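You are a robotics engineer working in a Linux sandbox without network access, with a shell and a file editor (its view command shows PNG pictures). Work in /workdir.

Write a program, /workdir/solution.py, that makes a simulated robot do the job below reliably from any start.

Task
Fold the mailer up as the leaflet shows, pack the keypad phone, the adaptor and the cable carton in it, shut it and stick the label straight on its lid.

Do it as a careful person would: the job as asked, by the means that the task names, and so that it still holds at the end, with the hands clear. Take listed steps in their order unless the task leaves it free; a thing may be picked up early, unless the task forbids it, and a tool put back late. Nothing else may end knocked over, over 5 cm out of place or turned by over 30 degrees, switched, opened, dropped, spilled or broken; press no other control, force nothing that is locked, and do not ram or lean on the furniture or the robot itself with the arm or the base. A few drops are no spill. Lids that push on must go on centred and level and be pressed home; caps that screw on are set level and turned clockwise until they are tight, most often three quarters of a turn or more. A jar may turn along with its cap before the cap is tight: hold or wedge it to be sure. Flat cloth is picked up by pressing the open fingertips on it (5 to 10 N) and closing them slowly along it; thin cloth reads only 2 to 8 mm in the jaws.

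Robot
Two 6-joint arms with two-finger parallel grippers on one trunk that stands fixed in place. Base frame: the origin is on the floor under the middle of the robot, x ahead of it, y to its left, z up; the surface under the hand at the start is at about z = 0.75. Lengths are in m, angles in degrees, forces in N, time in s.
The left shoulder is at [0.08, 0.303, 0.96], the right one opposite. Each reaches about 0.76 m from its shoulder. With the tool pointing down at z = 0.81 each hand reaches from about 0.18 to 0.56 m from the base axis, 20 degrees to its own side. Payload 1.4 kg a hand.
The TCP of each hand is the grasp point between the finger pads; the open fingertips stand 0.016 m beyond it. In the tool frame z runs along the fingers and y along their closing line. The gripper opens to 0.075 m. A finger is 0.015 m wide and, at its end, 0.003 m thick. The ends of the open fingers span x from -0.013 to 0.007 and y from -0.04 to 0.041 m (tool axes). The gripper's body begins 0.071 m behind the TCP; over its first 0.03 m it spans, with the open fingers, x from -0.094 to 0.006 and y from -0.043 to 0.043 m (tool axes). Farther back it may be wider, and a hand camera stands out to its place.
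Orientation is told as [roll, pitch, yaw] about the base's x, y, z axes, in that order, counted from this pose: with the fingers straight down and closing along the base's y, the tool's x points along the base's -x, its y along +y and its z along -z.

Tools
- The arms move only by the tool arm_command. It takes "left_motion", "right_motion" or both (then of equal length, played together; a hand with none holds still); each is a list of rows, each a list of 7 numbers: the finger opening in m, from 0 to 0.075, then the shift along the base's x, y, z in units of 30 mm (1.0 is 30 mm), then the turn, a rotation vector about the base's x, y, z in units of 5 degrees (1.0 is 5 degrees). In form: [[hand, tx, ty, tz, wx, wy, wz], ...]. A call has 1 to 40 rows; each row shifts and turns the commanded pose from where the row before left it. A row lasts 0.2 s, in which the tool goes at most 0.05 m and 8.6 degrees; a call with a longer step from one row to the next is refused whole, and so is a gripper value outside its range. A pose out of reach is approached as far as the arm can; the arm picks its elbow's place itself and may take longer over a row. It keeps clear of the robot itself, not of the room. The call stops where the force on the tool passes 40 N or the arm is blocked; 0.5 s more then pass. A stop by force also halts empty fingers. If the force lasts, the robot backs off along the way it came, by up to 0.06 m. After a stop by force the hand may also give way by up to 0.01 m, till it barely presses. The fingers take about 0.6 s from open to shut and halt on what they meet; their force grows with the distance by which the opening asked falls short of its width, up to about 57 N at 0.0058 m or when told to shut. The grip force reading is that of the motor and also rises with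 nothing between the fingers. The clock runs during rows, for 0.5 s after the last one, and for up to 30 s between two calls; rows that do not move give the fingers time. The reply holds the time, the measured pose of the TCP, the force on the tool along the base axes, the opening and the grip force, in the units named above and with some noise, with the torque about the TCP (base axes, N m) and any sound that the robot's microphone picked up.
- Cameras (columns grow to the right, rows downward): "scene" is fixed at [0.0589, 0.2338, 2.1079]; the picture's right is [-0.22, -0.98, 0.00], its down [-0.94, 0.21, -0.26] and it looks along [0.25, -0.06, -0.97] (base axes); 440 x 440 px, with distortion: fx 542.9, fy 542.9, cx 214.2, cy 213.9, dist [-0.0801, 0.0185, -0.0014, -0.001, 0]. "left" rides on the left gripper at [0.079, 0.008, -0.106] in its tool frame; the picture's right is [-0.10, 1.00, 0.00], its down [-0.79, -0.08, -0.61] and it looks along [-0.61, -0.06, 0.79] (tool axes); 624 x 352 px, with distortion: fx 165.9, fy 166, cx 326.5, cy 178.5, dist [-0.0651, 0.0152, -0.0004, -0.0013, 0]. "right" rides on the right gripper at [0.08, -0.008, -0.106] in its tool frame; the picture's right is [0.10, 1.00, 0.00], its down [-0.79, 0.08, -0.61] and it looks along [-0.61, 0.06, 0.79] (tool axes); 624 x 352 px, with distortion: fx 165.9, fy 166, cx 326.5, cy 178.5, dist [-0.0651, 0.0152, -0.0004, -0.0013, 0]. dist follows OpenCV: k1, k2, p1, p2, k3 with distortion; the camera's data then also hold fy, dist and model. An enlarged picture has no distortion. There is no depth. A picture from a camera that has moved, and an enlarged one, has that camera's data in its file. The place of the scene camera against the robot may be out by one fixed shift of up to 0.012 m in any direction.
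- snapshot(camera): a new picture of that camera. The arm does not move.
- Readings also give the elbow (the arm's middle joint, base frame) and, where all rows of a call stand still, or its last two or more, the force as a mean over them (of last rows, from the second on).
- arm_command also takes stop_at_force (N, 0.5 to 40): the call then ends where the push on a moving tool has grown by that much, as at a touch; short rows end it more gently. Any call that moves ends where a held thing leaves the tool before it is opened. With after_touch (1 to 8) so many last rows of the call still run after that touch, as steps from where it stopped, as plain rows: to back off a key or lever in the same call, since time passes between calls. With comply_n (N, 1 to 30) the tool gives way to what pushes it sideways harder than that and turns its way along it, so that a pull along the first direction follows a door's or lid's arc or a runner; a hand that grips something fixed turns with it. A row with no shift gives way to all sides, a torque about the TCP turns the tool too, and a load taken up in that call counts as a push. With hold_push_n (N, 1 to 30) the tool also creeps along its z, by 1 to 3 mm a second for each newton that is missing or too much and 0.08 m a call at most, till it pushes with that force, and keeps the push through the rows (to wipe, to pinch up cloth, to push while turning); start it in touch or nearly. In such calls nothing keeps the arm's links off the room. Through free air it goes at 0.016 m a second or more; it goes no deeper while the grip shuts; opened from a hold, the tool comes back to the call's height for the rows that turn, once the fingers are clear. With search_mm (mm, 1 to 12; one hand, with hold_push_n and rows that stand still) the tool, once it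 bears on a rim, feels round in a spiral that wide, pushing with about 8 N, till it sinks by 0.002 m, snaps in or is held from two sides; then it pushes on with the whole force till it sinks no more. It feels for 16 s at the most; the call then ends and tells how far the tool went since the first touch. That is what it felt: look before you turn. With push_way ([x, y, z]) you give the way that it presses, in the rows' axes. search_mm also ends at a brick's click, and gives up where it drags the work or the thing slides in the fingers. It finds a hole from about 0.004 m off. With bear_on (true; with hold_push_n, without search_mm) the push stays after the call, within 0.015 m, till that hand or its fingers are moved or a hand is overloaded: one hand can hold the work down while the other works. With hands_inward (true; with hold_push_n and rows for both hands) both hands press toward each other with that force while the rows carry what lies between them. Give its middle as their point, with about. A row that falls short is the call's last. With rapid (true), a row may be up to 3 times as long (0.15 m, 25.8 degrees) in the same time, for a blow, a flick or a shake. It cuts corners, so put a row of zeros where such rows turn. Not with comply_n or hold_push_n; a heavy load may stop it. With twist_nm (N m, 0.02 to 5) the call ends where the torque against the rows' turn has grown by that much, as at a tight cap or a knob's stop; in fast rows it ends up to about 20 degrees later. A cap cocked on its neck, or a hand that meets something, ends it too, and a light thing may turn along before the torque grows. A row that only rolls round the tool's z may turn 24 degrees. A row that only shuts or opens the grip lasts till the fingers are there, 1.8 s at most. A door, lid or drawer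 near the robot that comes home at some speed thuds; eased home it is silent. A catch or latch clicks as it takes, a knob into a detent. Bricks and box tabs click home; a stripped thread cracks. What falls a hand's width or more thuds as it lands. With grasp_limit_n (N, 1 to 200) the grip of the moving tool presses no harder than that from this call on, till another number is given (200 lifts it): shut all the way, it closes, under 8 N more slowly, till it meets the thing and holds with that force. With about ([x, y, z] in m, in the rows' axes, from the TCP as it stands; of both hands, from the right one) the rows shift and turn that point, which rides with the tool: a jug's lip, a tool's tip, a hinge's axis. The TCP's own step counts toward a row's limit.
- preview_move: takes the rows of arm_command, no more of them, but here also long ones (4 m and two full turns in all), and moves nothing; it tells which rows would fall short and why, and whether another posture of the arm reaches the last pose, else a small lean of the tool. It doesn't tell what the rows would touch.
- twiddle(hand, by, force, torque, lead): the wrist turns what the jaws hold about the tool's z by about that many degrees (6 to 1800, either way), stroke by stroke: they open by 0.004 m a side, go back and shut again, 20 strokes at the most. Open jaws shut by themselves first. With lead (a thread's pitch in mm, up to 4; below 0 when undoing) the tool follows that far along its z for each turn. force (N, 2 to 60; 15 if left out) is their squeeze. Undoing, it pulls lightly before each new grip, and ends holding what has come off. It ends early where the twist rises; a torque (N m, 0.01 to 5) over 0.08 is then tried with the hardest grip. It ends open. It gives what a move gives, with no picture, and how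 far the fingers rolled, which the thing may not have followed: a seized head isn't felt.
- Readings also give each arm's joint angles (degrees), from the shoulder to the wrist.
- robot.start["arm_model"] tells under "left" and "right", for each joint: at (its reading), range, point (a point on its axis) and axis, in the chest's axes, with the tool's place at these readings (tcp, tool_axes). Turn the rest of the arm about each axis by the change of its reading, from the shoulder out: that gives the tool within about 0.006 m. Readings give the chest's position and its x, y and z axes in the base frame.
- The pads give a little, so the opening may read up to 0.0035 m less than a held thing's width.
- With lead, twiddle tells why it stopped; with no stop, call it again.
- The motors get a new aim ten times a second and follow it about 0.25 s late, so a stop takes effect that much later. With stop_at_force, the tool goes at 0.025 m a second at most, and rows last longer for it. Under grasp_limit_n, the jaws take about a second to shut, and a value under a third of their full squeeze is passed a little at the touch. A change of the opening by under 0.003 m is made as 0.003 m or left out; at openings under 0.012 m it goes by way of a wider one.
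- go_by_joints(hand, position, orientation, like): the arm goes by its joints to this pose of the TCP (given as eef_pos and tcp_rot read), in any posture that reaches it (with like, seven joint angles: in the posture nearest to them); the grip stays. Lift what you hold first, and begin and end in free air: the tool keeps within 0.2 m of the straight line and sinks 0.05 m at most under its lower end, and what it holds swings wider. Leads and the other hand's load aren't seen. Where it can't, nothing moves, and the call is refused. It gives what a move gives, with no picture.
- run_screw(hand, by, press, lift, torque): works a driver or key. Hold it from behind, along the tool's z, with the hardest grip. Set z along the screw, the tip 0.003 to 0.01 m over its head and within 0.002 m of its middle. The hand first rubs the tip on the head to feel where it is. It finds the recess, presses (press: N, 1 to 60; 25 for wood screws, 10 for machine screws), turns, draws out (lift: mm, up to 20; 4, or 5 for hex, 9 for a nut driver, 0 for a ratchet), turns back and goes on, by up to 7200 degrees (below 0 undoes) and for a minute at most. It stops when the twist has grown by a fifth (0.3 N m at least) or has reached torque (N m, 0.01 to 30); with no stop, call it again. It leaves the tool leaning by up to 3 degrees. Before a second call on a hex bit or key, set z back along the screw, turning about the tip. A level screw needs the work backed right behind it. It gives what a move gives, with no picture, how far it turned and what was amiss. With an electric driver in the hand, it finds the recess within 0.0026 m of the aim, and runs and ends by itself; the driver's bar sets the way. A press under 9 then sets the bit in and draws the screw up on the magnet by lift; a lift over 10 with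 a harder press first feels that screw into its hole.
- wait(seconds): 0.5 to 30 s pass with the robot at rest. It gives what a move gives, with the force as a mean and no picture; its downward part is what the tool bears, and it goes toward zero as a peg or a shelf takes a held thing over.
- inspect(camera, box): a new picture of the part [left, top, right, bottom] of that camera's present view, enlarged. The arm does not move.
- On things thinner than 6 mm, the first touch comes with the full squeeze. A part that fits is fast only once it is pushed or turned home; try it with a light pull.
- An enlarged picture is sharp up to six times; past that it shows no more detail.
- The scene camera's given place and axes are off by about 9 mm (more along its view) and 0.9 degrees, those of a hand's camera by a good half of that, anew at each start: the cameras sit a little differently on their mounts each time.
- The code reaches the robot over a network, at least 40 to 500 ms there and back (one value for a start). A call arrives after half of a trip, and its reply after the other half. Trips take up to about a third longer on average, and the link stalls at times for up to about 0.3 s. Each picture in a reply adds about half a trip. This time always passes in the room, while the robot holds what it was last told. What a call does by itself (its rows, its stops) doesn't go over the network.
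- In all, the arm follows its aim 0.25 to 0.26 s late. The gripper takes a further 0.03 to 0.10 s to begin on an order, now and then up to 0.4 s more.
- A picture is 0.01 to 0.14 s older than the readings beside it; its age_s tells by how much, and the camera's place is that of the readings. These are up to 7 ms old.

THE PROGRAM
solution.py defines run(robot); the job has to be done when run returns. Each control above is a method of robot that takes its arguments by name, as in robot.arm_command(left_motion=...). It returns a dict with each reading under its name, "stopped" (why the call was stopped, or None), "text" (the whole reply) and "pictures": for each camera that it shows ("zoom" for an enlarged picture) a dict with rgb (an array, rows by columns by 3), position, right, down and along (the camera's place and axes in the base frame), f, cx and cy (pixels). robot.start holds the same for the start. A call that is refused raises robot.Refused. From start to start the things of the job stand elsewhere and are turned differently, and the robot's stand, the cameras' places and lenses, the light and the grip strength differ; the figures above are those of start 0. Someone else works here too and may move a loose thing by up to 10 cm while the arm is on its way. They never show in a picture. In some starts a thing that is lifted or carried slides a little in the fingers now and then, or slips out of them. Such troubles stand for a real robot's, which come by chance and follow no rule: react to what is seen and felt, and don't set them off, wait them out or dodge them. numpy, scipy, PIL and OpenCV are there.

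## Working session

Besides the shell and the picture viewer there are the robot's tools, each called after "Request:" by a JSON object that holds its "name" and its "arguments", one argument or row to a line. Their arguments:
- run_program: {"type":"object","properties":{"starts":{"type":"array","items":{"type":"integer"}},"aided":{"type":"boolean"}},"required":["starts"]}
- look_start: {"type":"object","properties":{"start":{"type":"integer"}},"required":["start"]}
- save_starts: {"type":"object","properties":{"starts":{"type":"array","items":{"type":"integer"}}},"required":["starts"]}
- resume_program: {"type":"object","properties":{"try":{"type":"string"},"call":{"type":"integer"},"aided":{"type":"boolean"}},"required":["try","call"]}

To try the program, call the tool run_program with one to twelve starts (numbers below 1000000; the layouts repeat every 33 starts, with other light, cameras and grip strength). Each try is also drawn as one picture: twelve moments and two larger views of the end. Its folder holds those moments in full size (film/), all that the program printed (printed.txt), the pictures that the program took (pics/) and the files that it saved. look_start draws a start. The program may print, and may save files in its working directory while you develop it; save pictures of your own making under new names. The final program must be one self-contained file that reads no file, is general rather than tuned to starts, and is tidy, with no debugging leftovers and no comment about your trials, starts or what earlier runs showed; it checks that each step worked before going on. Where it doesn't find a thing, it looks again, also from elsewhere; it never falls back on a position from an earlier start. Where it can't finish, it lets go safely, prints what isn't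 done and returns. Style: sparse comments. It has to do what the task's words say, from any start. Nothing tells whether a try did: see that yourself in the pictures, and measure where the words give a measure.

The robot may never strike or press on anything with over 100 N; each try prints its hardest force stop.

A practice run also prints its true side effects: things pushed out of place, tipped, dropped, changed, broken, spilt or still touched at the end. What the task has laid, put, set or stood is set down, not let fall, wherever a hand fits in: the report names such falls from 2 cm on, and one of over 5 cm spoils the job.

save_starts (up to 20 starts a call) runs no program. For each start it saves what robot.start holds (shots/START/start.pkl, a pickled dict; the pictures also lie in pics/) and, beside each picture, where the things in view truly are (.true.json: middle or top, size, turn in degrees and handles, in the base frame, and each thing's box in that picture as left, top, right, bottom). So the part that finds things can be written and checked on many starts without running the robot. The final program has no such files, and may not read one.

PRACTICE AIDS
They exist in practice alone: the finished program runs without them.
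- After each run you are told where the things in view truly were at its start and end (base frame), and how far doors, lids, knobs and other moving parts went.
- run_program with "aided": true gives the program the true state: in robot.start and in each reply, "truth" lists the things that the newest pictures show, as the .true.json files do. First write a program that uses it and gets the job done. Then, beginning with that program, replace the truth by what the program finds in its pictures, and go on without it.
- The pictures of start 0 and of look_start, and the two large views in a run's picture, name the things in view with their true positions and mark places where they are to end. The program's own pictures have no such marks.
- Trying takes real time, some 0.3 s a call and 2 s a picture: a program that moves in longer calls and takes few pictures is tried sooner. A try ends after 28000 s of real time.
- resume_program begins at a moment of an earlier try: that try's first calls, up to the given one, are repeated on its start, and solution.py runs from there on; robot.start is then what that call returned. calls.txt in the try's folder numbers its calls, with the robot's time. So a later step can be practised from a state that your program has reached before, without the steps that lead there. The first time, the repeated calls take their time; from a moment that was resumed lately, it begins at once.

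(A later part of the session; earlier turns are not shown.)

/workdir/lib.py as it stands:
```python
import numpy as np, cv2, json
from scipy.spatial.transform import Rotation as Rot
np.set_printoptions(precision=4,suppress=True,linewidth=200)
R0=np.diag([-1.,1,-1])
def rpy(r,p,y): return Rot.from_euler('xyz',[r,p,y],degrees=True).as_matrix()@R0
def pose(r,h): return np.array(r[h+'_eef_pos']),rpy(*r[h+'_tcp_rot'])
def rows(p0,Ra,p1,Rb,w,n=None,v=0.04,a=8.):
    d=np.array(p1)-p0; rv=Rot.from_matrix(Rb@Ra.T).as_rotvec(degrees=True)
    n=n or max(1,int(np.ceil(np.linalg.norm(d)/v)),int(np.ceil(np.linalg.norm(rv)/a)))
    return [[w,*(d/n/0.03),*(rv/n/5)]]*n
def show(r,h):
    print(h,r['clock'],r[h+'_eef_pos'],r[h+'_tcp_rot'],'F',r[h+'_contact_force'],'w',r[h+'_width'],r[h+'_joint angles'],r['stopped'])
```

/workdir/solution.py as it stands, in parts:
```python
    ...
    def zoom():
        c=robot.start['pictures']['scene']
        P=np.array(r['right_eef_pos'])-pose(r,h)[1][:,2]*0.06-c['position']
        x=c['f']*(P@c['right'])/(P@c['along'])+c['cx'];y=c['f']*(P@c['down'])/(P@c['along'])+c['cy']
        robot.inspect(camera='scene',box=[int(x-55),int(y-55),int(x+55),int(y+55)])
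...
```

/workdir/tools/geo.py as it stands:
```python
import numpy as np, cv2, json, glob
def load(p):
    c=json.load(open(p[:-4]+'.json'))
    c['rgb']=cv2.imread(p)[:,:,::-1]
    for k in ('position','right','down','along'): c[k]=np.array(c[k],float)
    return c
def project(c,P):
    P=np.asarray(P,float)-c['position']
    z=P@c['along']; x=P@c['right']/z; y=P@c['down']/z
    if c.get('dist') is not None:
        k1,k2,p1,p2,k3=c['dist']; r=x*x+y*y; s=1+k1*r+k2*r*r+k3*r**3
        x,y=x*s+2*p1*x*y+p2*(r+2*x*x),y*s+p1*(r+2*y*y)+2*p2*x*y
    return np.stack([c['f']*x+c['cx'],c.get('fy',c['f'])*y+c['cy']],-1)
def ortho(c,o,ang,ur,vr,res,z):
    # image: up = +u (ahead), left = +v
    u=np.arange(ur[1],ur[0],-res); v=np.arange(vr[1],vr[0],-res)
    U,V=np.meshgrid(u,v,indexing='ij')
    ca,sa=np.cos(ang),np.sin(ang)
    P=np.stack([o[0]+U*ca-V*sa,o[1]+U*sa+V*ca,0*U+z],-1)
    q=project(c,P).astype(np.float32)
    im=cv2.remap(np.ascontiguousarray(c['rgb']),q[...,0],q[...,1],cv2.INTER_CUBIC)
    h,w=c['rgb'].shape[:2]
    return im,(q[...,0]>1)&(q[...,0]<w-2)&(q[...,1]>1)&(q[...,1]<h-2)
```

Request:
{"name": "run_program", "arguments": {
  "starts": [16]
}}

```text
start 16: the program crashed; ended at 0 s after 0 calls; force stops 0; side effects: none; picture: runs/005_start16/film.png
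truly, at the start (base frame, m): mailer middle [0.442, 0.01, 0.751], turned -86.0 degrees; keypad phone middle [0.434, 0.315, 0.758], turned -68.0 degrees; mailer inside top [0.446, 0.01, 0.753], turned -86.0 degrees; adaptor middle [0.695, 0.184, 0.761], turned -19.0 degrees; cable carton middle [0.554, 0.24, 0.759], turned -63.0 degrees; label middle [0.554, -0.224, 0.825], turned -102.0 degrees; mailer right front ear middle [0.365, -0.112, 0.751], turned to -0.0 degrees (shut 90.0, open 0.0); green lead middle [0.403, 0.451, 0.752]; blue lead middle [0.403, 0.563, 0.752]; mailer front wall middle [0.357, 0.004, 0.751], turned to 0.0 degrees (shut 90.0, open 0.0); mailer right outer wall middle [0.45, -0.118, 0.751], turned to -0.0 degrees (shut 90.0, open 0.0); mailer right wall top middle [0.452, -0.153, 0.751], turned to 0.0 degrees (shut 90.0, open 0.0); mailer right inner wall middle [0.454, -0.187, 0.751], turned to 0.0 degrees (shut 90.0, open 0.0); mailer left front ear middle [0.351, 0.12, 0.751], turned to -0.0 degrees (shut 90.0, open 0.0); green plug middle [0.512, 0.475, 0.756], turned -90.0 degrees; blue plug middle [0.511, 0.539, 0.755], turned -90.0 degrees
truly, at the end (base frame, m): mailer middle [0.442, 0.01, 0.751], turned -86.0 degrees; keypad phone middle [0.434, 0.315, 0.758], turned -68.0 degrees; mailer inside top [0.446, 0.01, 0.753], turned -86.0 degrees; adaptor middle [0.695, 0.184, 0.761], turned -19.0 degrees; cable carton middle [0.554, 0.24, 0.759], turned -63.0 degrees; label middle [0.554, -0.224, 0.825], turned -102.0 degrees; mailer right front ear middle [0.365, -0.112, 0.751], turned to -0.0 degrees (shut 90.0, open 0.0); green lead middle [0.403, 0.451, 0.752]; blue lead middle [0.403, 0.563, 0.752]; mailer front wall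 middle [0.357, 0.004, 0.751], turned to 0.0 degrees (shut 90.0, open 0.0); mailer right outer wall middle [0.45, -0.118, 0.751], turned to -0.0 degrees (shut 90.0, open 0.0); mailer right wall top middle [0.452, -0.153, 0.751], turned to 0.0 degrees (shut 90.0, open 0.0); mailer right inner wall middle [0.454, -0.187, 0.751], turned to 0.0 degrees (shut 90.0, open 0.0); mailer left front ear middle [0.351, 0.12, 0.751], turned to -0.0 degrees (shut 90.0, open 0.0); green plug middle [0.512, 0.475, 0.756], turned -90.0 degrees; blue plug middle [0.511, 0.539, 0.755], turned -90.0 degrees
truly, parts that move: mailer right front ear turns from 90 (shut) to 0 (open) degrees: -0 at the start, -0 to -0 on the way, -0 at the end; mailer front wall turns from 90 (shut) to 0 (open) degrees: 0 at the start, 0 to 0 on the way, 0 at the end; mailer right outer wall turns from 90 (shut) to 0 (open) degrees: -0 at the start, -0 to -0 on the way, -0 at the end; mailer right wall top turns from 90 (shut) to 0 (open) degrees: 0 at the start, 0 to 0 on the way, 0 at the end; mailer right inner wall turns from 90 (shut) to 0 (open) degrees: 0 at the start, 0 to 0 on the way, 0 at the end; mailer left front ear turns from 90 (shut) to 0 (open) degrees: -0 at the start, -0 to -0 on the way, -0 at the end
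Traceback (most recent call last):
  File "solution.py", line 1, in <module>
    from lib import *
ModuleNotFoundError: No module named 'lib'
```

```bash
cd /workdir; sed -i '1d' solution.py; cat lib.py solution.py > s.py; mv s.py solution.py
```

```text
(no output)
```

Request:
{"name": "run_program", "arguments": {
  "starts": [16]
}}

```text
start 16: the program ran to its end; ended at 42 s after 44 calls; force stops 0; side effects: none; picture: runs/006_start16/film.png
truly, at the start (base frame, m): mailer middle [0.442, 0.01, 0.751], turned -86.0 degrees; keypad phone middle [0.434, 0.315, 0.758], turned -68.0 degrees; mailer inside top [0.446, 0.01, 0.753], turned -86.0 degrees; adaptor middle [0.695, 0.184, 0.761], turned -19.0 degrees; cable carton middle [0.554, 0.24, 0.759], turned -63.0 degrees; label middle [0.554, -0.224, 0.825], turned -102.0 degrees; mailer right front ear middle [0.365, -0.112, 0.751], turned to -0.0 degrees (shut 90.0, open 0.0); green lead middle [0.403, 0.451, 0.752]; blue lead middle [0.403, 0.563, 0.752]; mailer front wall middle [0.357, 0.004, 0.751], turned to 0.0 degrees (shut 90.0, open 0.0); mailer right outer wall middle [0.45, -0.118, 0.751], turned to -0.0 degrees (shut 90.0, open 0.0); mailer right wall top middle [0.452, -0.153, 0.751], turned to 0.0 degrees (shut 90.0, open 0.0); mailer right inner wall middle [0.454, -0.187, 0.751], turned to 0.0 degrees (shut 90.0, open 0.0); mailer left front ear middle [0.351, 0.12, 0.751], turned to -0.0 degrees (shut 90.0, open 0.0); green plug middle [0.512, 0.475, 0.756], turned -90.0 degrees; blue plug middle [0.511, 0.539, 0.755], turned -90.0 degrees
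truly, at the end (base frame, m): mailer middle [0.442, 0.01, 0.751], turned -86.0 degrees; keypad phone middle [0.434, 0.315, 0.758], turned -68.0 degrees; mailer inside top [0.446, 0.01, 0.753], turned -86.0 degrees; adaptor middle [0.695, 0.184, 0.761], turned -19.0 degrees; cable carton middle [0.554, 0.24, 0.759], turned -63.0 degrees; label middle [0.554, -0.224, 0.825], turned -102.0 degrees; mailer left front ear middle [0.351, 0.12, 0.751], turned to -0.0 degrees (shut 90.0, open 0.0); mailer left outer wall middle [0.434, 0.137, 0.751], turned to -0.0 degrees (shut 90.0, open 0.0); mailer front wall middle [0.357, 0.004, 0.751], turned to 0.0 degrees (shut 90.0, open 0.0); mailer left wall top middle [0.432, 0.172, 0.751], turned to 0.0 degrees (shut 90.0, open 0.0); mailer left inner wall middle [0.43, 0.206, 0.751], turned to 0.0 degrees (shut 90.0, open 0.0); mailer left back ear middle [0.519, 0.131, 0.751], turned to 0.0 degrees (shut 90.0, open 0.0); mailer back wall middle [0.528, 0.015, 0.751], turned to -0.0 degrees (shut 90.0, open 0.0); mailer right front ear middle [0.365, -0.112, 0.751], turned to -0.0 degrees (shut 90.0, open 0.0); green lead middle [0.403, 0.451, 0.752]; blue lead middle [0.403, 0.563, 0.752]
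truly, parts that move: mailer right front ear turns from 90 (shut) to 0 (open) degrees: -0 at the start, -0 to -0 on the way, -0 at the end; mailer front wall turns from 90 (shut) to 0 (open) degrees: 0 at the start, 0 to 0 on the way, 0 at the end; mailer right outer wall turns from 90 (shut) to 0 (open) degrees: -0 at the start, -0 to -0 on the way, -0 at the end; mailer right wall top turns from 90 (shut) to 0 (open) degrees: 0 at the start, 0 to 0 on the way, 0 at the end; mailer right inner wall turns from 90 (shut) to 0 (open) degrees: 0 at the start, 0 to 0 on the way, 0 at the end; mailer left front ear turns from 90 (shut) to 0 (open) degrees: -0 at the start, -0 to -0 on the way, -0 at the end; mailer right back ear turns from 90 (shut) to 0 (open) degrees: 0 at the start, 0 to 0 on the way, 0 at the end; mailer back wall turns from 90 (shut) to 0 (open) degrees: -0 at the start, -0 to -0 on the way, -0 at the end
89.6, 31.2] None
2 1 right 22.3 [0.3475, -0.0985, 0.8491] [-0.1, 0.9, -0.1] F [1.5, 1.4, -1.2] w 0.0749 [31.1, 31.6, 0.0, 94.6, 54.7, 89.6, 31.2] None
2 1 right 23.1 [0.347, -0.0992, 0.8517] [-0.1, 0.9, -0.1] F [0.4, 0.5, -1.2] w 0.0749 [31.1, 31.1, 0.0, 94.6, 55.0, 89.6, 31.2] None
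2 1 right 24.0 [0.3459, -0.1001, 0.8541] [-0.3, 1.2, -0.1] F [0.7, -0.1, -1.2] w 0.0749 [31.1, 31.0, 0.0, 94.3, 55.8, 89.6, 31.1] None
2 -1 right 24.9 [0.3461, -0.0997, 0.8538] [-0.2, 1.1, -0.1] F [0.9, 0.6, -0.8] w 0.0749 [31.1, 31.1, 0.0, 94.3, 55.7, 89.6, 31.2] None
2 -1 right 25.7 [0.3467, -0.0994, 0.8535] [-0.1, 1.0, -0.1] F [1.3, 1.7, 0.8] w 0.0749 [31.1, 31.1, 0.0, 94.4, 55.5, 89.6, 31.1] None
2 -1 right 26.6 [0.3487, -0.0978, 0.853] [0.1, 0.5, -0.1] F [0.7, 0.9, 0.0] w 0.0749 [31.1, 31.1, 0.0, 94.4, 54.9, 89.6, 31.2] None
2 -1 right 27.4 [0.3489, -0.0983, 0.8508] [0.2, 0.4, -0.1] F [1.6, 1.4, 1.5] w 0.0749 [31.0, 31.1, 0.0, 94.9, 54.2, 89.6, 31.1] None
clock: 27.4
left_eef_pos: [0.2362, 0.4907, 0.9635]
left_tcp_rot: [0.7, 0.2, 0.4]
left_contact_force: [0.1, -0.9, -0.5]
left_torque: [0.0, -0.01, 0.03]
left_width: 0.0749
left_grasp_force: 0.0
left_joint angles: [-40.6, 4.1, 0.0, 104.2, 71.5, 90.7, -40.1]
left_elbow: [0.0891, 0.325, 1.2231]
right_eef_pos: [0.3489, -0.0983, 0.8508]
right_tcp_rot: [0.2, 0.4, -0.1]
right_contact_force: [1.6, 1.4, 1.5]
right_torque: [-0.02, 0.07, 0.0]
right_width: 0.0749
right_grasp_force: 0.1
right_joint angles: [31.0, 31.1, 0.0, 94.9, 54.2, 89.6, 31.1]
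right_elbow: [0.1939, -0.219, 1.1861]
right joints allow a turn about the tool's z of: [90.0, -150.0]
chest position: [0.0001, 0.0001, 0.9601]
chest axes: [[1.0, 0.0, 0.0], [0.0, 1.0, 0.0], [0.0, 0.0, 1.0]]
right 28.3 [0.3487, -0.0984, 0.8507] [0.2, 0.4, -0.1] F [0.8, 1.2, 0.0] w 0.0749 [31.0, 31.1, 0.0, 94.9, 54.3, 89.6, 31.1] None
right 30.9 [0.3486, -0.0986, 0.8507] [0.2, 0.4, -0.1] F [0.9, 0.2, -0.3] w 0.0749 [31.0, 31.1, 0.0, 94.9, 54.3, 89.6, 31.1] None
right 32.9 [0.4137, -0.0031, 0.9328] [0.4, -7.5, 37.1] F [-4.7, -4.4, -2.9] w 0.0749 [39.7, 51.9, 0.0, 39.5, 81.1, 89.9, 2.7] None
every row is in reach
right 36.1 [0.3309, 0.0843, 0.9527] [89.4, -1.5, 6.2] F [0.7, -0.6, 0.9] w 0.0749 [33.9, 38.7, 0.0, 120.8, -68.2, 27.7, 87.3] None
right 39.5 [0.3488, 0.0991, 0.9391] [58.5, -87.5, 31.6] F [0.7, 0.4, 0.2] w 0.0749 [38.8, 28.9, 0.0, 127.9, -64.7, 38.7, 0.5] None
right 41.7 [0.3487, 0.0998, 0.9399] [55.7, -87.9, 34.5] F [1.2, 0.4, -0.9] w 0.0 [38.9, 28.9, 0.0, 127.9, -64.9, 38.8, 0.3] None
```

```bash
cd /workdir; head -30 runs/006_start16/printed.txt | cut -c1-120; cat > tools/mont.py <<'E'
import sys,cv2,glob,numpy as np
# mont.py run pattern cols size [i0 i1]
run=sorted(glob.glob('/workdir/runs/*'))[-1] if sys.argv[1]=='-' else glob.glob('/workdir/runs/%03d_*'%int(sys.argv[1]))[0]
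fs=sorted(f for p in sys.argv[2].split(',') for f in glob.glob(run+('/pics/*%s*.png'%p if not p.startswith('/') else p)))
cols=int(sys.argv[3]); W=int(sys.argv[4])
if len(sys.argv)>5: fs=fs[int(sys.argv[5]):int(sys.argv[6])]
ims=[]
for f in fs:
    im=cv2.imread(f); h,w=im.shape[:2]
    im=cv2.resize(im,(W,int(W*h/w)),interpolation=cv2.INTER_AREA if W<w else cv2.INTER_CUBIC)
    cv2.putText(im,f.split('/')[-1][:-4],(4,14),0,0.5,(0,255,255),1); ims.append(im)
rows=[]
for i in range(0,len(ims),cols):
    a=ims[i:i+cols]; H=max(x.shape[0] for x in a)
    a=[np.pad(x,((0,H-x.shape[0]),(0,0),(0,0))) for x in a]
    a+=[np.zeros((H,W,3),np.uint8)]*(cols-len(a)); rows.append(np.hstack(a))
cv2.imwrite('/workdir/view/a.png',np.vstack(rows)); print(run,len(fs))
E
python3 tools/mont.py - 04 3 600
```

```text
right 0.0 [0.2577, -0.088, 1.0005] [1.2, -0.3, 0.2] F [0.0, 0.6, -0.7] w 0.0749 [40.9, 10.1, 0.0, 88.9, 80.0, 89.3, 40.7
right 0.8 [0.2578, -0.088, 1.0005] [1.2, -0.3, 0.2] F [-0.4, -0.6, 0.4] w 0.0749 [40.9, 10.1, 0.0, 88.9, 80.0, 89.3, 40.
right 1.7 [0.2578, -0.088, 1.0005] [1.2, -0.3, 0.2] F [0.0, 0.6, 0.2] w 0.0749 [40.9, 10.1, 0.0, 88.9, 80.0, 89.3, 40.7]
right 2.6 [0.2578, -0.088, 1.0005] [1.2, -0.3, 0.2] F [0.3, 0.2, 0.0] w 0.0749 [40.9, 10.1, 0.0, 88.9, 80.0, 89.3, 40.7]
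to .3 -.1 .85
right 4.2 [0.3455, -0.1008, 0.8519] [0.2, 0.5, -0.1] F [-2.6, -1.6, -0.6] w 0.0749 [31.0, 30.3, 0.0, 95.9, 54.1, 89.6, 3
right 5.1 [0.3456, -0.1008, 0.8519] [0.2, 0.5, -0.1] F [-2.8, -0.6, -0.6] w 0.0749 [31.0, 30.3, 0.0, 95.9, 54.1, 89.6, 3
right 6.0 [0.3456, -0.1008, 0.8519] [0.2, 0.5, -0.1] F [-1.7, -0.5, -0.7] w 0.0749 [31.0, 30.3, 0.0, 95.9, 54.1, 89.6, 3
right 6.8 [0.3457, -0.1008, 0.8519] [0.2, 0.5, -0.1] F [-2.0, -0.3, 0.5] w 0.0749 [31.0, 30.3, 0.0, 95.9, 54.1, 89.6, 31
0 1 right 7.7 [0.3499, -0.0993, 0.8519] [0.4, 0.1, -0.1] F [-2.9, -1.5, 0.7] w 0.0749 [30.9, 30.9, 0.0, 94.9, 54.2, 89.6
0 1 right 8.5 [0.353, -0.0988, 0.8518] [0.5, -0.1, -0.1] F [-2.5, -0.6, -0.9] w 0.0749 [30.7, 31.2, 0.0, 94.3, 54.1, 89.
0 1 right 9.4 [0.3577, -0.0981, 0.8518] [0.6, -0.3, -0.1] F [-2.1, -1.1, 0.0] w 0.0749 [30.4, 32.0, 0.0, 93.2, 54.4, 89.
0 1 right 10.3 [0.3604, -0.0981, 0.8513] [0.6, -0.2, -0.1] F [-1.7, -0.7, -0.3] w 0.0749 [30.2, 32.5, 0.0, 92.4, 54.6, 8
0 -1 right 11.1 [0.3603, -0.0974, 0.852] [0.6, -0.3, -0.1] F [0.8, 0.9, -0.3] w 0.0749 [30.3, 32.5, 0.0, 92.3, 54.6, 89.
0 -1 right 12.0 [0.357, -0.0983, 0.8498] [0.4, 0.2, 0.1] F [2.4, 2.0, 0.7] w 0.0749 [30.4, 32.4, 0.0, 93.0, 54.6, 89.6, 
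0 -1 right 12.8 [0.3523, -0.1004, 0.8466] [-0.1, 0.9, 0.1] F [1.2, 0.8, 0.4] w 0.0749 [30.6, 32.5, 0.0, 93.8, 54.5, 89.6
0 -1 right 13.7 [0.3495, -0.1012, 0.8457] [-0.2, 1.1, 0.2] F [3.5, 1.8, 0.5] w 0.0749 [30.7, 32.1, 0.0, 94.6, 54.3, 89.6
1 1 right 14.6 [0.3477, -0.0997, 0.8457] [-0.2, 1.2, 0.2] F [0.4, -0.8, -1.2] w 0.0749 [31.0, 32.1, 0.0, 94.7, 54.4, 89.
1 1 right 15.4 [0.3466, -0.0974, 0.846] [-0.2, 1.2, 0.2] F [0.2, -0.9, -1.7] w 0.0749 [31.3, 32.1, 0.0, 94.6, 54.4, 89.6
1 1 right 16.3 [0.3458, -0.0941, 0.8463] [-0.1, 1.0, 0.2] F [-1.0, -0.9, -0.3] w 0.0749 [31.8, 32.1, 0.0, 94.4, 54.4, 89
1 1 right 17.1 [0.3475, -0.0904, 0.8483] [0.1, 0.6, 0.2] F [-2.5, -2.4, -0.2] w 0.0749 [32.1, 32.2, 0.0, 93.8, 54.4, 89.
1 -1 right 18.0 [0.3489, -0.0909, 0.8487] [0.2, 0.4, 0.1] F [0.9, 0.4, 0.0] w 0.0749 [32.0, 32.1, 0.0, 93.8, 54.3, 89.6,
1 -1 right 18.9 [0.3493, -0.0918, 0.8486] [0.2, 0.4, 0.0] F [1.3, 0.9, -0.4] w 0.0749 [31.8, 32.1, 0.0, 93.8, 54.3, 89.6
1 -1 right 19.7 [0.3477, -0.0948, 0.8467] [0.0, 0.8, 0.0] F [0.4, 0.6, -0.1] w 0.0749 [31.6, 32.1, 0.0, 94.4, 54.2, 89.6
1 -1 right 20.6 [0.3478, -0.0978, 0.8465] [-0.1, 0.9, -0.1] F [2.6, 1.1, 0.2] w 0.0749 [31.2, 31.9, 0.0, 94.7, 54.3, 89.
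2 1 right 21.4 [0.3475, -0.0982, 0.8468] [-0.2, 1.0, -0.1] F [1.2, 1.4, 0.0] w 0.0749 [31.2, 31.9, 0.0, 94.6, 54.4, 89.6
2 1 right 22.3 [0.3475, -0.0985, 0.8491] [-0.1, 0.9, -0.1] F [1.5, 1.4, -1.2] w 0.0749 [31.1, 31.6, 0.0, 94.6, 54.7, 89.
2 1 right 23.1 [0.347, -0.0992, 0.8517] [-0.1, 0.9, -0.1] F [0.4, 0.5, -1.2] w 0.0749 [31.1, 31.1, 0.0, 94.6, 55.0, 89.6
2 1 right 24.0 [0.3459, -0.1001, 0.8541] [-0.3, 1.2, -0.1] F [0.7, -0.1, -1.2] w 0.0749 [31.1, 31.0, 0.0, 94.3, 55.8, 89
2 -1 right 24.9 [0.3461, -0.0997, 0.8538] [-0.2, 1.1, -0.1] F [0.9, 0.6, -0.8] w 0.0749 [31.1, 31.1, 0.0, 94.3, 55.7, 89
/workdir/runs/006_start16 3
```

View /workdir/view/a.png

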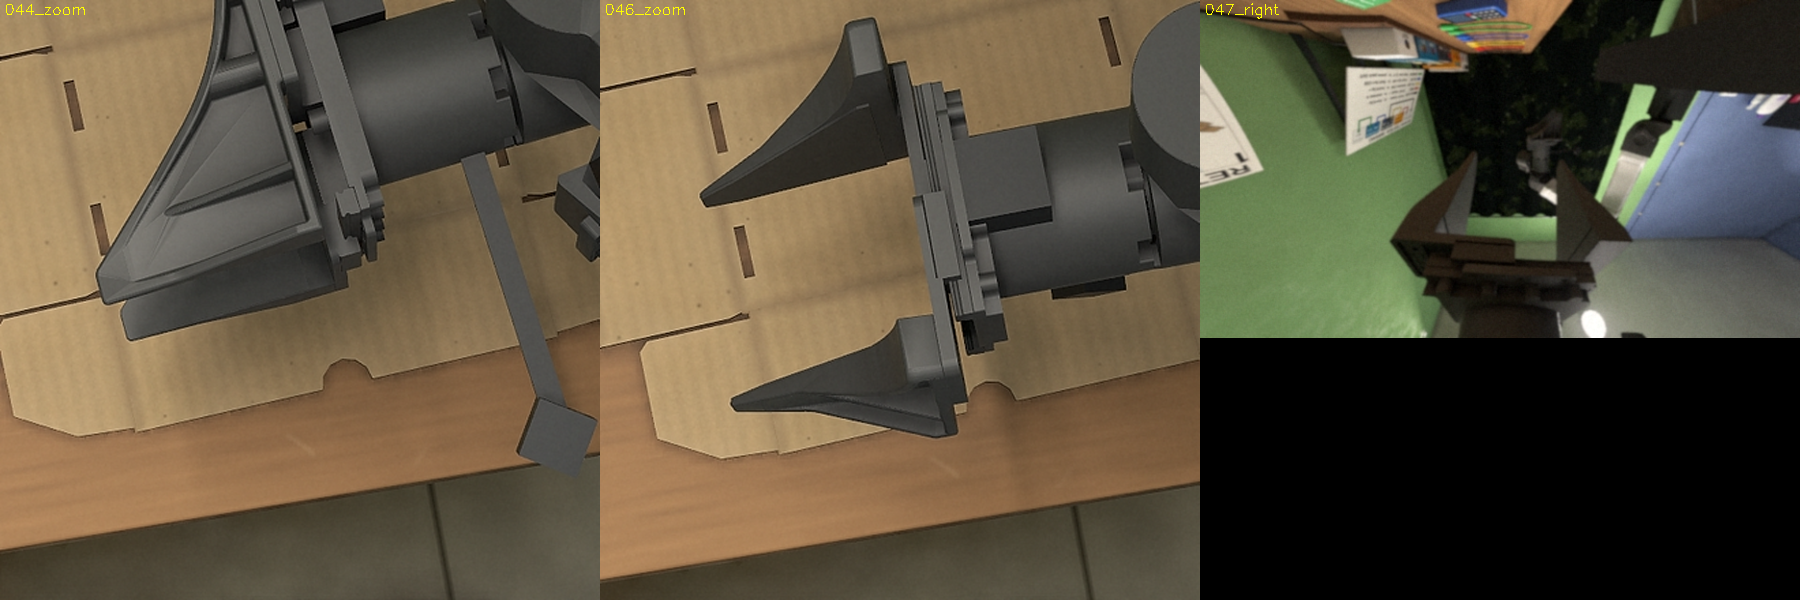

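```bash
cd /workdir; python3 - <<'E'
import sys; sys.path.insert(0,'/workdir/tools'); sys.path.insert(0,'/workdir')
from geo import *
from lib import rpy
out=[]
def rect(f,p,R,ax,off):
    c=load(f)
    a=np.arange(-0.11,0.11,0.0003); z=np.arange(-0.17,0.03,0.0003)
    Z,A=np.meshgrid(z,a,indexing='ij')
    L=np.zeros(Z.shape+(3,)); L[...,2]=Z; L[...,ax]=A; L[...,1-ax]=off
    q=project(c,L@R.T+p).astype(np.float32)
    im=cv2.remap(np.ascontiguousarray(c['rgb'][:,:,::-1]),q[...,0],q[...,1],cv2.INTER_CUBIC)
    im=cv2.convertScaleAbs(im,alpha=1.5)
    for t in np.arange(-0.1,0.11,0.02):
        x=int((t+0.11)/0.0003); cv2.line(im,(x,0),(x,999),(0,200,200),1); cv2.putText(im,'%d'%round(t*1000),(x+2,12),0,0.4,(0,0,255))
    for t in np.arange(-0.16,0.03,0.02):
        y=int((t+0.17)/0.0003); cv2.line(im,(0,y),(999,y),(0,200,200),1); cv2.putText(im,'%d'%round(t*1000),(2,y-2),0,0.4,(0,0,255))
    return im
d='/workdir/runs/006_start16/pics/'
import os; print(os.listdir(d))
a=rect(d+'044_zoom.png',np.array([0.3309, 0.0843, 0.9527]),rpy(89.4,-1.5,6.2),0,0.04)
b=rect(d+'046_zoom.png',np.array([0.3488, 0.0991, 0.9391]),rpy(58.5,-87.5,31.6),1,-0.03)
f=sorted(glob.glob(d+'*zoom.png'))[2]
c=rect(f,np.array([0.3487, 0.0998, 0.9399]),rpy(55.7,-87.9,34.5),1,-0.03)
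cv2.imwrite('/workdir/view/a.png',np.hstack([a,b[:,100:-100],c[:,100:-100]]))
E
```

```text
['050_zoom.json', '047_right.json', '000_scene.png', '044_zoom.png', '052_scene.json', '000_left.json', '000_left.png', '050_zoom.png', '000_scene.json', '047_right.png', '051_right.json', '044_zoom.json', '000_right.png', '046_zoom.json', '046_zoom.png', '052_scene.png', '051_right.png', '000_right.json']
```

View /workdir/view/a.png

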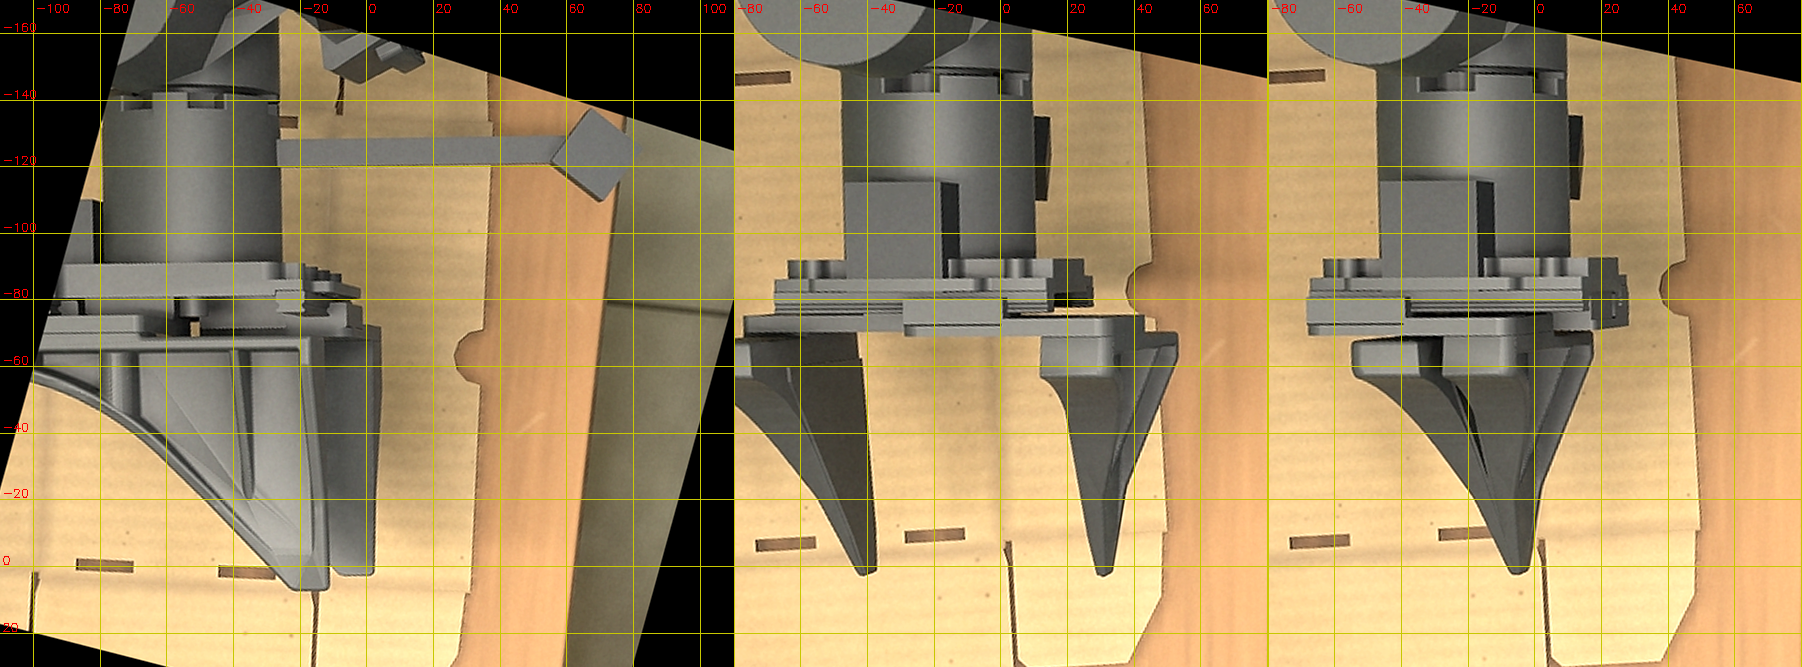

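```bash
cd /workdir
cat > exp.py <<'E'
def run(robot):
    r=robot.start
    h='right'
    def s(t):
        print(t,r[h+'_eef_pos'],r[h+'_tcp_rot'],'F',r[h+'_contact_force'],r['stopped'])
    def mv(d,n=1,w=0.0,**k):
        return robot.arm_command(right_motion=[[w,*(np.array(d)/n/0.03),0,0,0]]*n,**k)
    p,R=pose(r,h)
    r=robot.arm_command(right_motion=rows(p,R,[0.44,0.0,0.79],rpy(0,0,0),0.0)); s('go')
    for i in range(12):
        r=mv([0,0,-0.004]); s(0.79-0.004*(i+1))
    r=robot.wait(seconds=2); s('wait')
    r=robot.arm_command(left_motion=[[0.075,0,0,0.1,0,0,0]]); s('left')
    r=mv([0,0,0]); s('zero')
    r=mv([0,0,0.048],4); s('up .79')
    r=mv([0,0,-0.06],6); s('down .73')
    r=mv([0,0,0]); s('zero')
    r=mv([0,0,0.06],6); s('up .79')
    r=mv([0,0,-0.06],12,stop_at_force=6); s('touch')
    r=mv([0,0,0]); s('zero')
    r=mv([0,0,0],5,hold_push_n=8); s('hold')
    r=mv([0,0,0]); s('zero')
    r=mv([0,0,0],5,hold_push_n=8,bear_on=True); s('bear')
    r=robot.arm_command(left_motion=[[0.075,0,0,0.1,0,0,0]]); s('left')
    r=mv([0.04,0,0],8); s('drag')
    print([t for t in r['truth'] if t['name']=='mailer'])
    r=mv([0,0,0.03],3); s('up')
    r=robot.snapshot(camera='right')
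    print([t for t in r['truth'] if t['name']=='mailer'])
    print([t['name'] for t in r['truth']])
E
cat lib.py exp.py > solution.py
```

```text
(no output)
```

Request:
{"name": "run_program", "arguments": {
  "starts": [16],
  "aided": true
}}

```text
start 16: the program ran to its end; ended at 34 s after 29 calls; force stops 1, the hardest at 40 N; side effects: mp box is still touched; picture: runs/007_start16/film.png
truly, at the start (base frame, m): mailer middle [0.442, 0.01, 0.751], turned -86.0 degrees; keypad phone middle [0.434, 0.315, 0.758], turned -68.0 degrees; mailer inside top [0.446, 0.01, 0.753], turned -86.0 degrees; adaptor middle [0.695, 0.184, 0.761], turned -19.0 degrees; cable carton middle [0.554, 0.24, 0.759], turned -63.0 degrees; label middle [0.554, -0.224, 0.825], turned -102.0 degrees; mailer right front ear middle [0.365, -0.112, 0.751], turned to -0.0 degrees (shut 90.0, open 0.0); green lead middle [0.403, 0.451, 0.752]; blue lead middle [0.403, 0.563, 0.752]; mailer front wall middle [0.357, 0.004, 0.751], turned to 0.0 degrees (shut 90.0, open 0.0); mailer right outer wall middle [0.45, -0.118, 0.751], turned to -0.0 degrees (shut 90.0, open 0.0); mailer right wall top middle [0.452, -0.153, 0.751], turned to 0.0 degrees (shut 90.0, open 0.0); mailer right inner wall middle [0.454, -0.187, 0.751], turned to 0.0 degrees (shut 90.0, open 0.0); mailer left front ear middle [0.351, 0.12, 0.751], turned to -0.0 degrees (shut 90.0, open 0.0); green plug middle [0.512, 0.475, 0.756], turned -90.0 degrees; blue plug middle [0.511, 0.539, 0.755], turned -90.0 degrees
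truly, at the end (base frame, m): mailer middle [0.452, 0.018, 0.751], turned -86.0 degrees; keypad phone middle [0.434, 0.315, 0.758], turned -68.0 degrees; mailer inside top [0.456, 0.018, 0.753], turned -86.0 degrees; adaptor middle [0.695, 0.184, 0.761], turned -19.0 degrees; cable carton middle [0.554, 0.24, 0.759], turned -63.0 degrees; label middle [0.554, -0.224, 0.825], turned -102.0 degrees; mailer front wall middle [0.367, 0.012, 0.752], turned to 0.1 degrees (shut 90.0, open 0.0); mailer back wall middle [0.537, 0.023, 0.751], turned to 0.0 degrees (shut 90.0, open 0.0); mailer right outer wall middle [0.46, -0.109, 0.751], turned to 0.0 degrees (shut 90.0, open 0.0); mailer right front ear middle [0.375, -0.104, 0.752], turned to 0.0 degrees (shut 90.0, open 0.0); mailer right back ear middle [0.543, -0.093, 0.752], turned to 0.0 degrees (shut 90.0, open 0.0); mailer right wall top middle [0.462, -0.144, 0.752], turned to -0.0 degrees (shut 90.0, open 0.0); mailer left outer wall middle [0.443, 0.145, 0.752], turned to 0.1 degrees (shut 90.0, open 0.0); mailer left front ear middle [0.36, 0.128, 0.752], turned to 0.0 degrees (shut 90.0, open 0.0); mailer left back ear middle [0.528, 0.139, 0.752], turned to 0.0 degrees (shut 90.0, open 0.0); mailer right inner wall middle [0.464, -0.178, 0.752], turned to -0.0 degrees (shut 90.0, open 0.0)
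truly, parts that move: mailer right front ear turns from 90 (shut) to 0 (open) degrees: -0 at the start, -0 to -0 on the way, 0 at the end; mailer front wall turns from 90 (shut) to 0 (open) degrees: 0 at the start, 0 to 0.1 on the way, 0.1 at the end; mailer right outer wall turns from 90 (shut) to 0 (open) degrees: -0 at the start, -0 to -0 on the way, 0 at the end; mailer right wall top turns from 90 (shut) to 0 (open) degrees: 0 at the start, 0 to 0 on the way, -0 at the end; mailer right inner wall turns from 90 (shut) to 0 (open) degrees: 0 at the start, 0 to 0 on the way, -0 at the end; mailer left front ear turns from 90 (shut) to 0 (open) degrees: -0 at the start, -0 to -0 on the way, 0 at the end; mailer back wall turns from 90 (shut) to 0 (open) degrees: -0 at the start, -0 to -0 on the way, 0 at the end; mailer right back ear turns from 90 (shut) to 0 (open) degrees: 0 at the start, 0 to 0 on the way, 0 at the end
6 [0.4396, 0.003, 0.7734] [0.6, 0.1, -0.2] F [-2.9, -2.3, 1.0] None
0.762 [0.4412, 0.0044, 0.7712] [0.9, -0.3, -0.2] F [-0.2, -0.2, 1.4] None
0.758 [0.4417, 0.0047, 0.7708] [0.9, -0.3, -0.2] F [1.0, 2.0, 2.6] None
0.754 [0.442, 0.0048, 0.7703] [0.9, -0.4, -0.2] F [2.1, 1.9, 5.2] None
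0.75 [0.4418, 0.0047, 0.7699] [0.9, -0.3, -0.2] F [-0.9, 0.6, 5.3] None
0.746 [0.4417, 0.0048, 0.7696] [0.9, -0.3, -0.2] F [0.6, 0.4, 6.6] None
0.742 [0.4419, 0.005, 0.7693] [1.0, -0.4, -0.2] F [1.9, 1.7, 8.9] None
wait [0.4418, 0.0049, 0.7693] [1.0, -0.3, -0.2] F [2.2, 1.9, 8.9] None
left [0.4418, 0.0049, 0.7693] [1.0, -0.3, -0.2] F [2.4, 1.9, 8.1] None
zero [0.4418, 0.0049, 0.7693] [1.0, -0.3, -0.2] F [1.3, 1.6, 8.4] None
up .79 [0.4385, 0.0018, 0.7874] [0.4, 0.5, -0.2] F [-3.3, -1.3, -1.0] None
down .73 [0.4432, 0.0059, 0.7681] [1.3, -0.5, -0.2] F [2.1, 0.7, 13.6] None
zero [0.4432, 0.0059, 0.7684] [1.4, -0.5, -0.2] F [3.0, 1.8, 11.5] None
up .79 [0.4395, 0.0029, 0.7909] [0.8, 0.3, -0.2] F [-3.0, -2.4, 0.2] None
touch [0.4393, 0.0047, 0.7716] [1.0, 0.2, -0.1] F [-1.7, -1.0, -0.5] stopped in row 8 (right hand): the force on the tool changed by as much as was asked; the commanded pose now lies on the row's line, as far along as the tool got
zero [0.4394, 0.0047, 0.7716] [1.0, 0.2, -0.1] F [-1.5, -1.4, -0.2] None
hold [0.4406, 0.0055, 0.7703] [1.2, -0.1, -0.1] F [3.2, 2.1, 5.6] None
zero [0.4406, 0.0055, 0.7702] [1.2, -0.1, -0.1] F [2.2, 1.6, 6.1] None
bear [0.4403, 0.0058, 0.7696] [1.2, 0.0, -0.1] F [2.1, 0.2, 7.1] None
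left [0.4403, 0.0058, 0.7697] [1.2, -0.1, -0.1] F [1.2, 0.8, 7.6] None
drag [0.4802, 0.0281, 0.7986] [7.0, -6.6, 0.2] F [-0.8, -0.9, 3.8] stopped in row 5 (right hand): the force on the tool passed its limit at 40 N (the readings are from after the stop); the commanded pose is now the measured one
[{'name': 'mailer', 'centre': [0.45, 0.017, 0.751], 'size': [0.191, 0.108, 0.003], 'yaw': -86.0, 'tilt': 0, 'foot_top_z': [0.75, 0.753]}]
up [0.4677, 0.0203, 0.7837] [4.9, -3.6, 0.5] F [-19.1, -13.1, 3.0] None
[{'name': 'mailer', 'centre': [0.452, 0.018, 0.751], 'size': [0.191, 0.108, 0.003], 'yaw': -86.0, 'tilt': 0, 'foot_top_z': [0.75, 0.753]}]
['mailer', 'keypad phone', 'mailer inside', 'adaptor', 'cable carton', 'label', 'mailer front wall', 'mailer back wall', 'mailer right outer wall', 'mailer right front ear', 'mailer right back ear', 'mailer right wall top', 'mailer left outer wall', 'mailer left front ear', 'mailer left back ear', 'mailer right inner wall']
```

```bash
cd /workdir; head -18 runs/007*/printed.txt | cut -c1-130
```

```text
go [0.4406, 0.0048, 0.794] [1.2, -0.7, -0.2] F [-4.5, -3.6, -0.9] None
0.786 [0.4362, 0.0017, 0.789] [0.3, 0.5, -0.2] F [-5.0, -3.8, -0.2] None
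0.782 [0.4367, 0.0019, 0.7865] [0.3, 0.5, -0.2] F [-3.4, -1.4, 0.2] None
0.778 [0.4375, 0.0022, 0.7836] [0.3, 0.5, -0.2] F [-2.8, -1.6, -0.5] None
0.774 [0.4412, 0.0041, 0.7822] [0.9, -0.3, -0.2] F [3.6, 2.3, -0.1] None
0.77 [0.4403, 0.0035, 0.778] [0.7, 0.0, -0.2] F [-1.0, 0.6, 0.6] None
0.766 [0.4396, 0.003, 0.7734] [0.6, 0.1, -0.2] F [-2.9, -2.3, 1.0] None
0.762 [0.4412, 0.0044, 0.7712] [0.9, -0.3, -0.2] F [-0.2, -0.2, 1.4] None
0.758 [0.4417, 0.0047, 0.7708] [0.9, -0.3, -0.2] F [1.0, 2.0, 2.6] None
0.754 [0.442, 0.0048, 0.7703] [0.9, -0.4, -0.2] F [2.1, 1.9, 5.2] None
0.75 [0.4418, 0.0047, 0.7699] [0.9, -0.3, -0.2] F [-0.9, 0.6, 5.3] None
0.746 [0.4417, 0.0048, 0.7696] [0.9, -0.3, -0.2] F [0.6, 0.4, 6.6] None
0.742 [0.4419, 0.005, 0.7693] [1.0, -0.4, -0.2] F [1.9, 1.7, 8.9] None
wait [0.4418, 0.0049, 0.7693] [1.0, -0.3, -0.2] F [2.2, 1.9, 8.9] None
left [0.4418, 0.0049, 0.7693] [1.0, -0.3, -0.2] F [2.4, 1.9, 8.1] None
zero [0.4418, 0.0049, 0.7693] [1.0, -0.3, -0.2] F [1.3, 1.6, 8.4] None
up .79 [0.4385, 0.0018, 0.7874] [0.4, 0.5, -0.2] F [-3.3, -1.3, -1.0] None
down .73 [0.4432, 0.0059, 0.7681] [1.3, -0.5, -0.2] F [2.1, 0.7, 13.6] None
```

```bash
cd /workdir; ls runs/007*/pics runs/007*/film; python3 tools/mont.py - /pics/03*right.png,/film/1*.png 3 620
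```

```text
runs/007_start16/film:
00_0s.png
01_6s.png
02_6s.png
03_11s.png
04_16s.png
05_16s.png
06_21s.png
07_21s.png
08_28s.png
09_33s.png
10_33s.png
11_34s.png

runs/007_start16/pics:
000_left.json
000_left.png
000_right.json
000_right.png
000_scene.json
000_scene.png
035_right.json
035_right.png
/workdir/runs/007_start16 3
```

View /workdir/view/a.png

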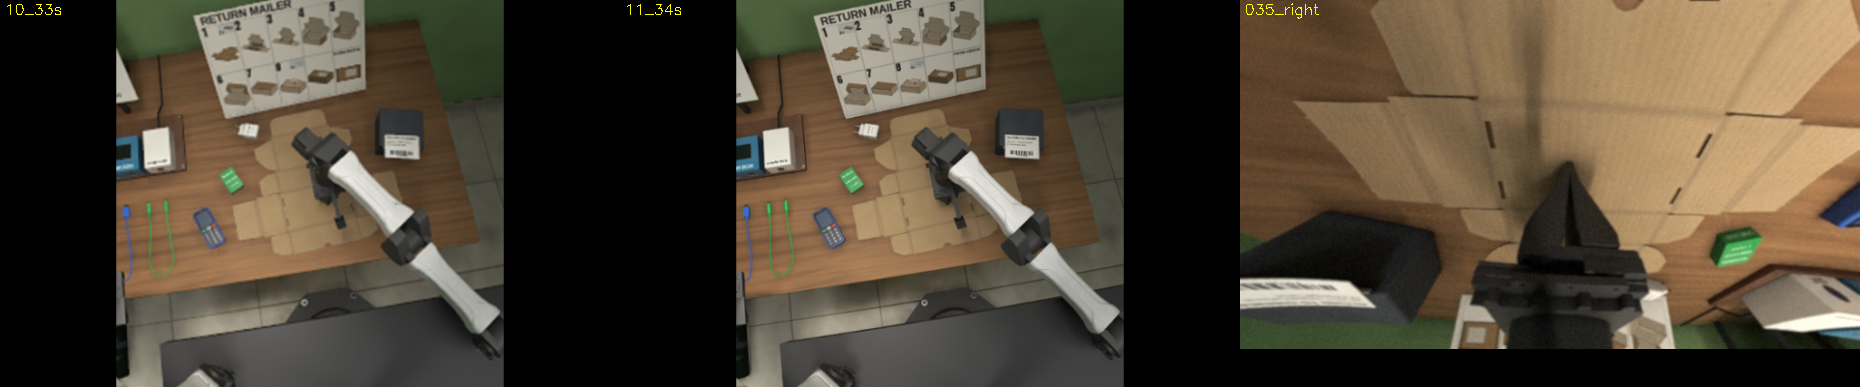

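```bash
cd /workdir
cat > lib.py <<'E'
import numpy as np, cv2, json, pickle
from scipy.spatial.transform import Rotation as Rot
np.set_printoptions(precision=4,suppress=True,linewidth=200)
R0=np.diag([-1.,1,-1])
def rpy(r,p,y): return Rot.from_euler('xyz',[r,p,y],degrees=True).as_matrix()@R0
def rot(ax,a): 
    ax={'x':[1,0,0],'y':[0,1,0],'z':[0,0,1]}[ax] if isinstance(ax,str) else ax
    return Rot.from_rotvec(np.array(ax,float)/np.linalg.norm(ax)*a,degrees=True).as_matrix()
def pose(r,h): return np.array(r[h+'_eef_pos']),rpy(*r[h+'_tcp_rot'])
def V(*a): return np.array(a,float)
def fk(m,q):
    R=np.eye(3); t=np.zeros(3)
    for i in (0,1,3,4,5,6):
        Ri=rot(m['axis'][i],q[i]-m['at'][i]); c=np.array(m['point'][i])
        t=t+R@(c-Ri@c); R=R@Ri
    return R@np.array(m['tcp'])+t+[0,0,0.96],R@np.array(m['tool_axes']).T
class Bot:
    def __init__(s,robot,cmd=None):
        s.robot=robot; s.r=robot.start; s.parts={}
        s.cmd={h:list(pose(s.r,h)) for h in ('left','right')}
        s.w={h:min(0.075,max(0,s.r[h+'_width'])) for h in s.cmd}
        s.note(s.r); s.n=0
    def note(s,r):
        for t in r.get('truth') or []: s.parts[t['name']]=t
        s.seen=[t['name'] for t in r.get('truth') or []]
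    def frame(s):
        m=s.parts['mailer']; s.o=V(m['centre'][0],m['centre'][1],0.75); s.M=rot('z',m['yaw']+90)
    def tip(s,h,off=(0,0,0.016)):
        p,R=pose(s.r,h); return s.M.T@(p+R@V(*off)-s.o)
    def move(s,v=0.02,a=6.,n=None,opt={},**goal):
        # goal: hand=(p,R,w) in base frame, or list of them
        goal={h:(g if isinstance(g,list) else [g]) for h,g in goal.items()}
        out={h:[] for h in goal}
        for k in range(max(len(g) for g in goal.values())):
            st={}
            for h,g in goal.items():
                p,R,w=g[min(k,len(g)-1)]
                p=s.cmd[h][0] if p is None else p; R=s.cmd[h][1] if R is None else R; w=s.w[h] if w is None else w
                st[h]=(p-s.cmd[h][0],Rot.from_matrix(R@s.cmd[h][1].T).as_rotvec(degrees=True),w)
                s.cmd[h]=[p,R]; s.w[h]=w
            m=n or max(max(1,int(np.ceil(np.linalg.norm(d)/v)),int(np.ceil(np.linalg.norm(rv)/a))) for d,rv,w in st.values())
            for h,(d,rv,w) in st.items(): out[h]+=[[w,*(d/m/0.03),*(rv/m/5)]]*m
        N=len(next(iter(out.values())))
        for i in range(0,N,40):
            s.r=s.robot.arm_command(**{h+'_motion':x[i:i+40] for h,x in out.items()},**opt); s.n+=1
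            s.note(s.r)
            if s.r['stopped']:
                print('STOP',s.r['stopped'][:110])
                for h in goal: s.cmd[h]=list(pose(s.r,h))
                break
        extra=[l for l in s.r['text'].split('\n') if not l.startswith(('clock','left','right','chest'))]
        if extra and not s.r['stopped']: print('  >>',' | '.join(extra)[:300])
    def P(s,tip,R,w=None,off=(0,0,0.016)):
        # pose with the tool point off at tip (mailer frame)
        R=s.M@R
        return (s.o+s.M@V(*tip)-R@V(*off),R,w)
    def fix(s,h,g,n=2,mask=(1,1,1)):
        for i in range(n):
            e=(g[0]-pose(s.r,h)[0])*mask
            if np.linalg.norm(e)<0.0012: break
            s.move(**{h:(s.cmd[h][0]+e,None,None)})
    def by(s,h,d,w=None,**k):
        s.move(**{h:(s.cmd[h][0]+s.M@V(*d),None,w)},**k)
    def state(s,tag='',h='right',off=(0,0,0.016),names=None):
        m=s.parts['mailer']
        ang=' '.join('%s=%.0f'%(''.join(x[0] for x in n.split()[1:]),s.parts[n]['now']) for n in sorted(s.seen) if 'now' in s.parts[n] and abs(s.parts[n]['now'])>0.6)
        print('%d %s tip'%(s.n,tag),np.round(s.tip(h,off)*1000).astype(int),'F',np.round(s.M.T@s.r[h+'_contact_force']).astype(int),'w%.0f'%(s.r[h+'_width']*1000),'m',np.round(s.M.T@(m['centre']-s.o)*1000).astype(int),m['yaw'],m['tilt'],ang)
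    def zoom(s,c=(0,0,0.03),half=0.16):
        cam=s.scene
        P=s.o+s.M@V(*c)-cam['position']; z=P@cam['along']
        x=cam['f']*(P@cam['right'])/z+cam['cx'];y=cam['f']*(P@cam['down'])/z+cam['cy']; d=half*cam['f']/z
        r=s.robot.inspect(camera='scene',box=[int(max(0,x-d)),int(max(0,y-d)),int(min(439,x+d)),int(min(439,y+d))]); s.note(r); s.n+=1
    def snap(s,c):
        r=s.robot.snapshot(camera=c); s.note(r); s.n+=1
        return r['pictures'][c]
E
cat > exp.py <<'E'
def run(robot):
    b=Bot(robot); b.frame(); b.scene=robot.start['pictures']['scene']
    Rl=rot('x',-25)@R0
    Rr=rot('x',20)@R0
    off=(0,-0.0375,0.016)
    b.move(left=b.P((0,0.02,0.12),Rl,0),right=b.P((0,-0.25,0.12),Rr,0.075,off),v=0.04)
    gl=b.P((0,0.02,0.02),Rl,0); gr=b.P((0,-0.245,0.02),Rr,0.075,off)
    b.move(left=gl,right=gr); b.fix('left',gl); b.fix('right',gr)
    b.by('left',(0,0,-0.04),v=0.01); b.state('hold','left')
    for i in range(7):
        b.by('right',(0,0,-0.004)); b.state('down',off=off)
    b.snap('right')
    for i in range(9):
        b.by('right',(0,0.005,0)); b.state('in',off=off)
    b.snap('right')
    for i in range(10):
        b.by('right',(0,0.001,0.004)); b.state('up',off=off)
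    b.snap('right'); b.snap('left'); b.zoom((0,-0.1,0))
E
cat lib.py exp.py > solution.py
```

```text
(no output)
```

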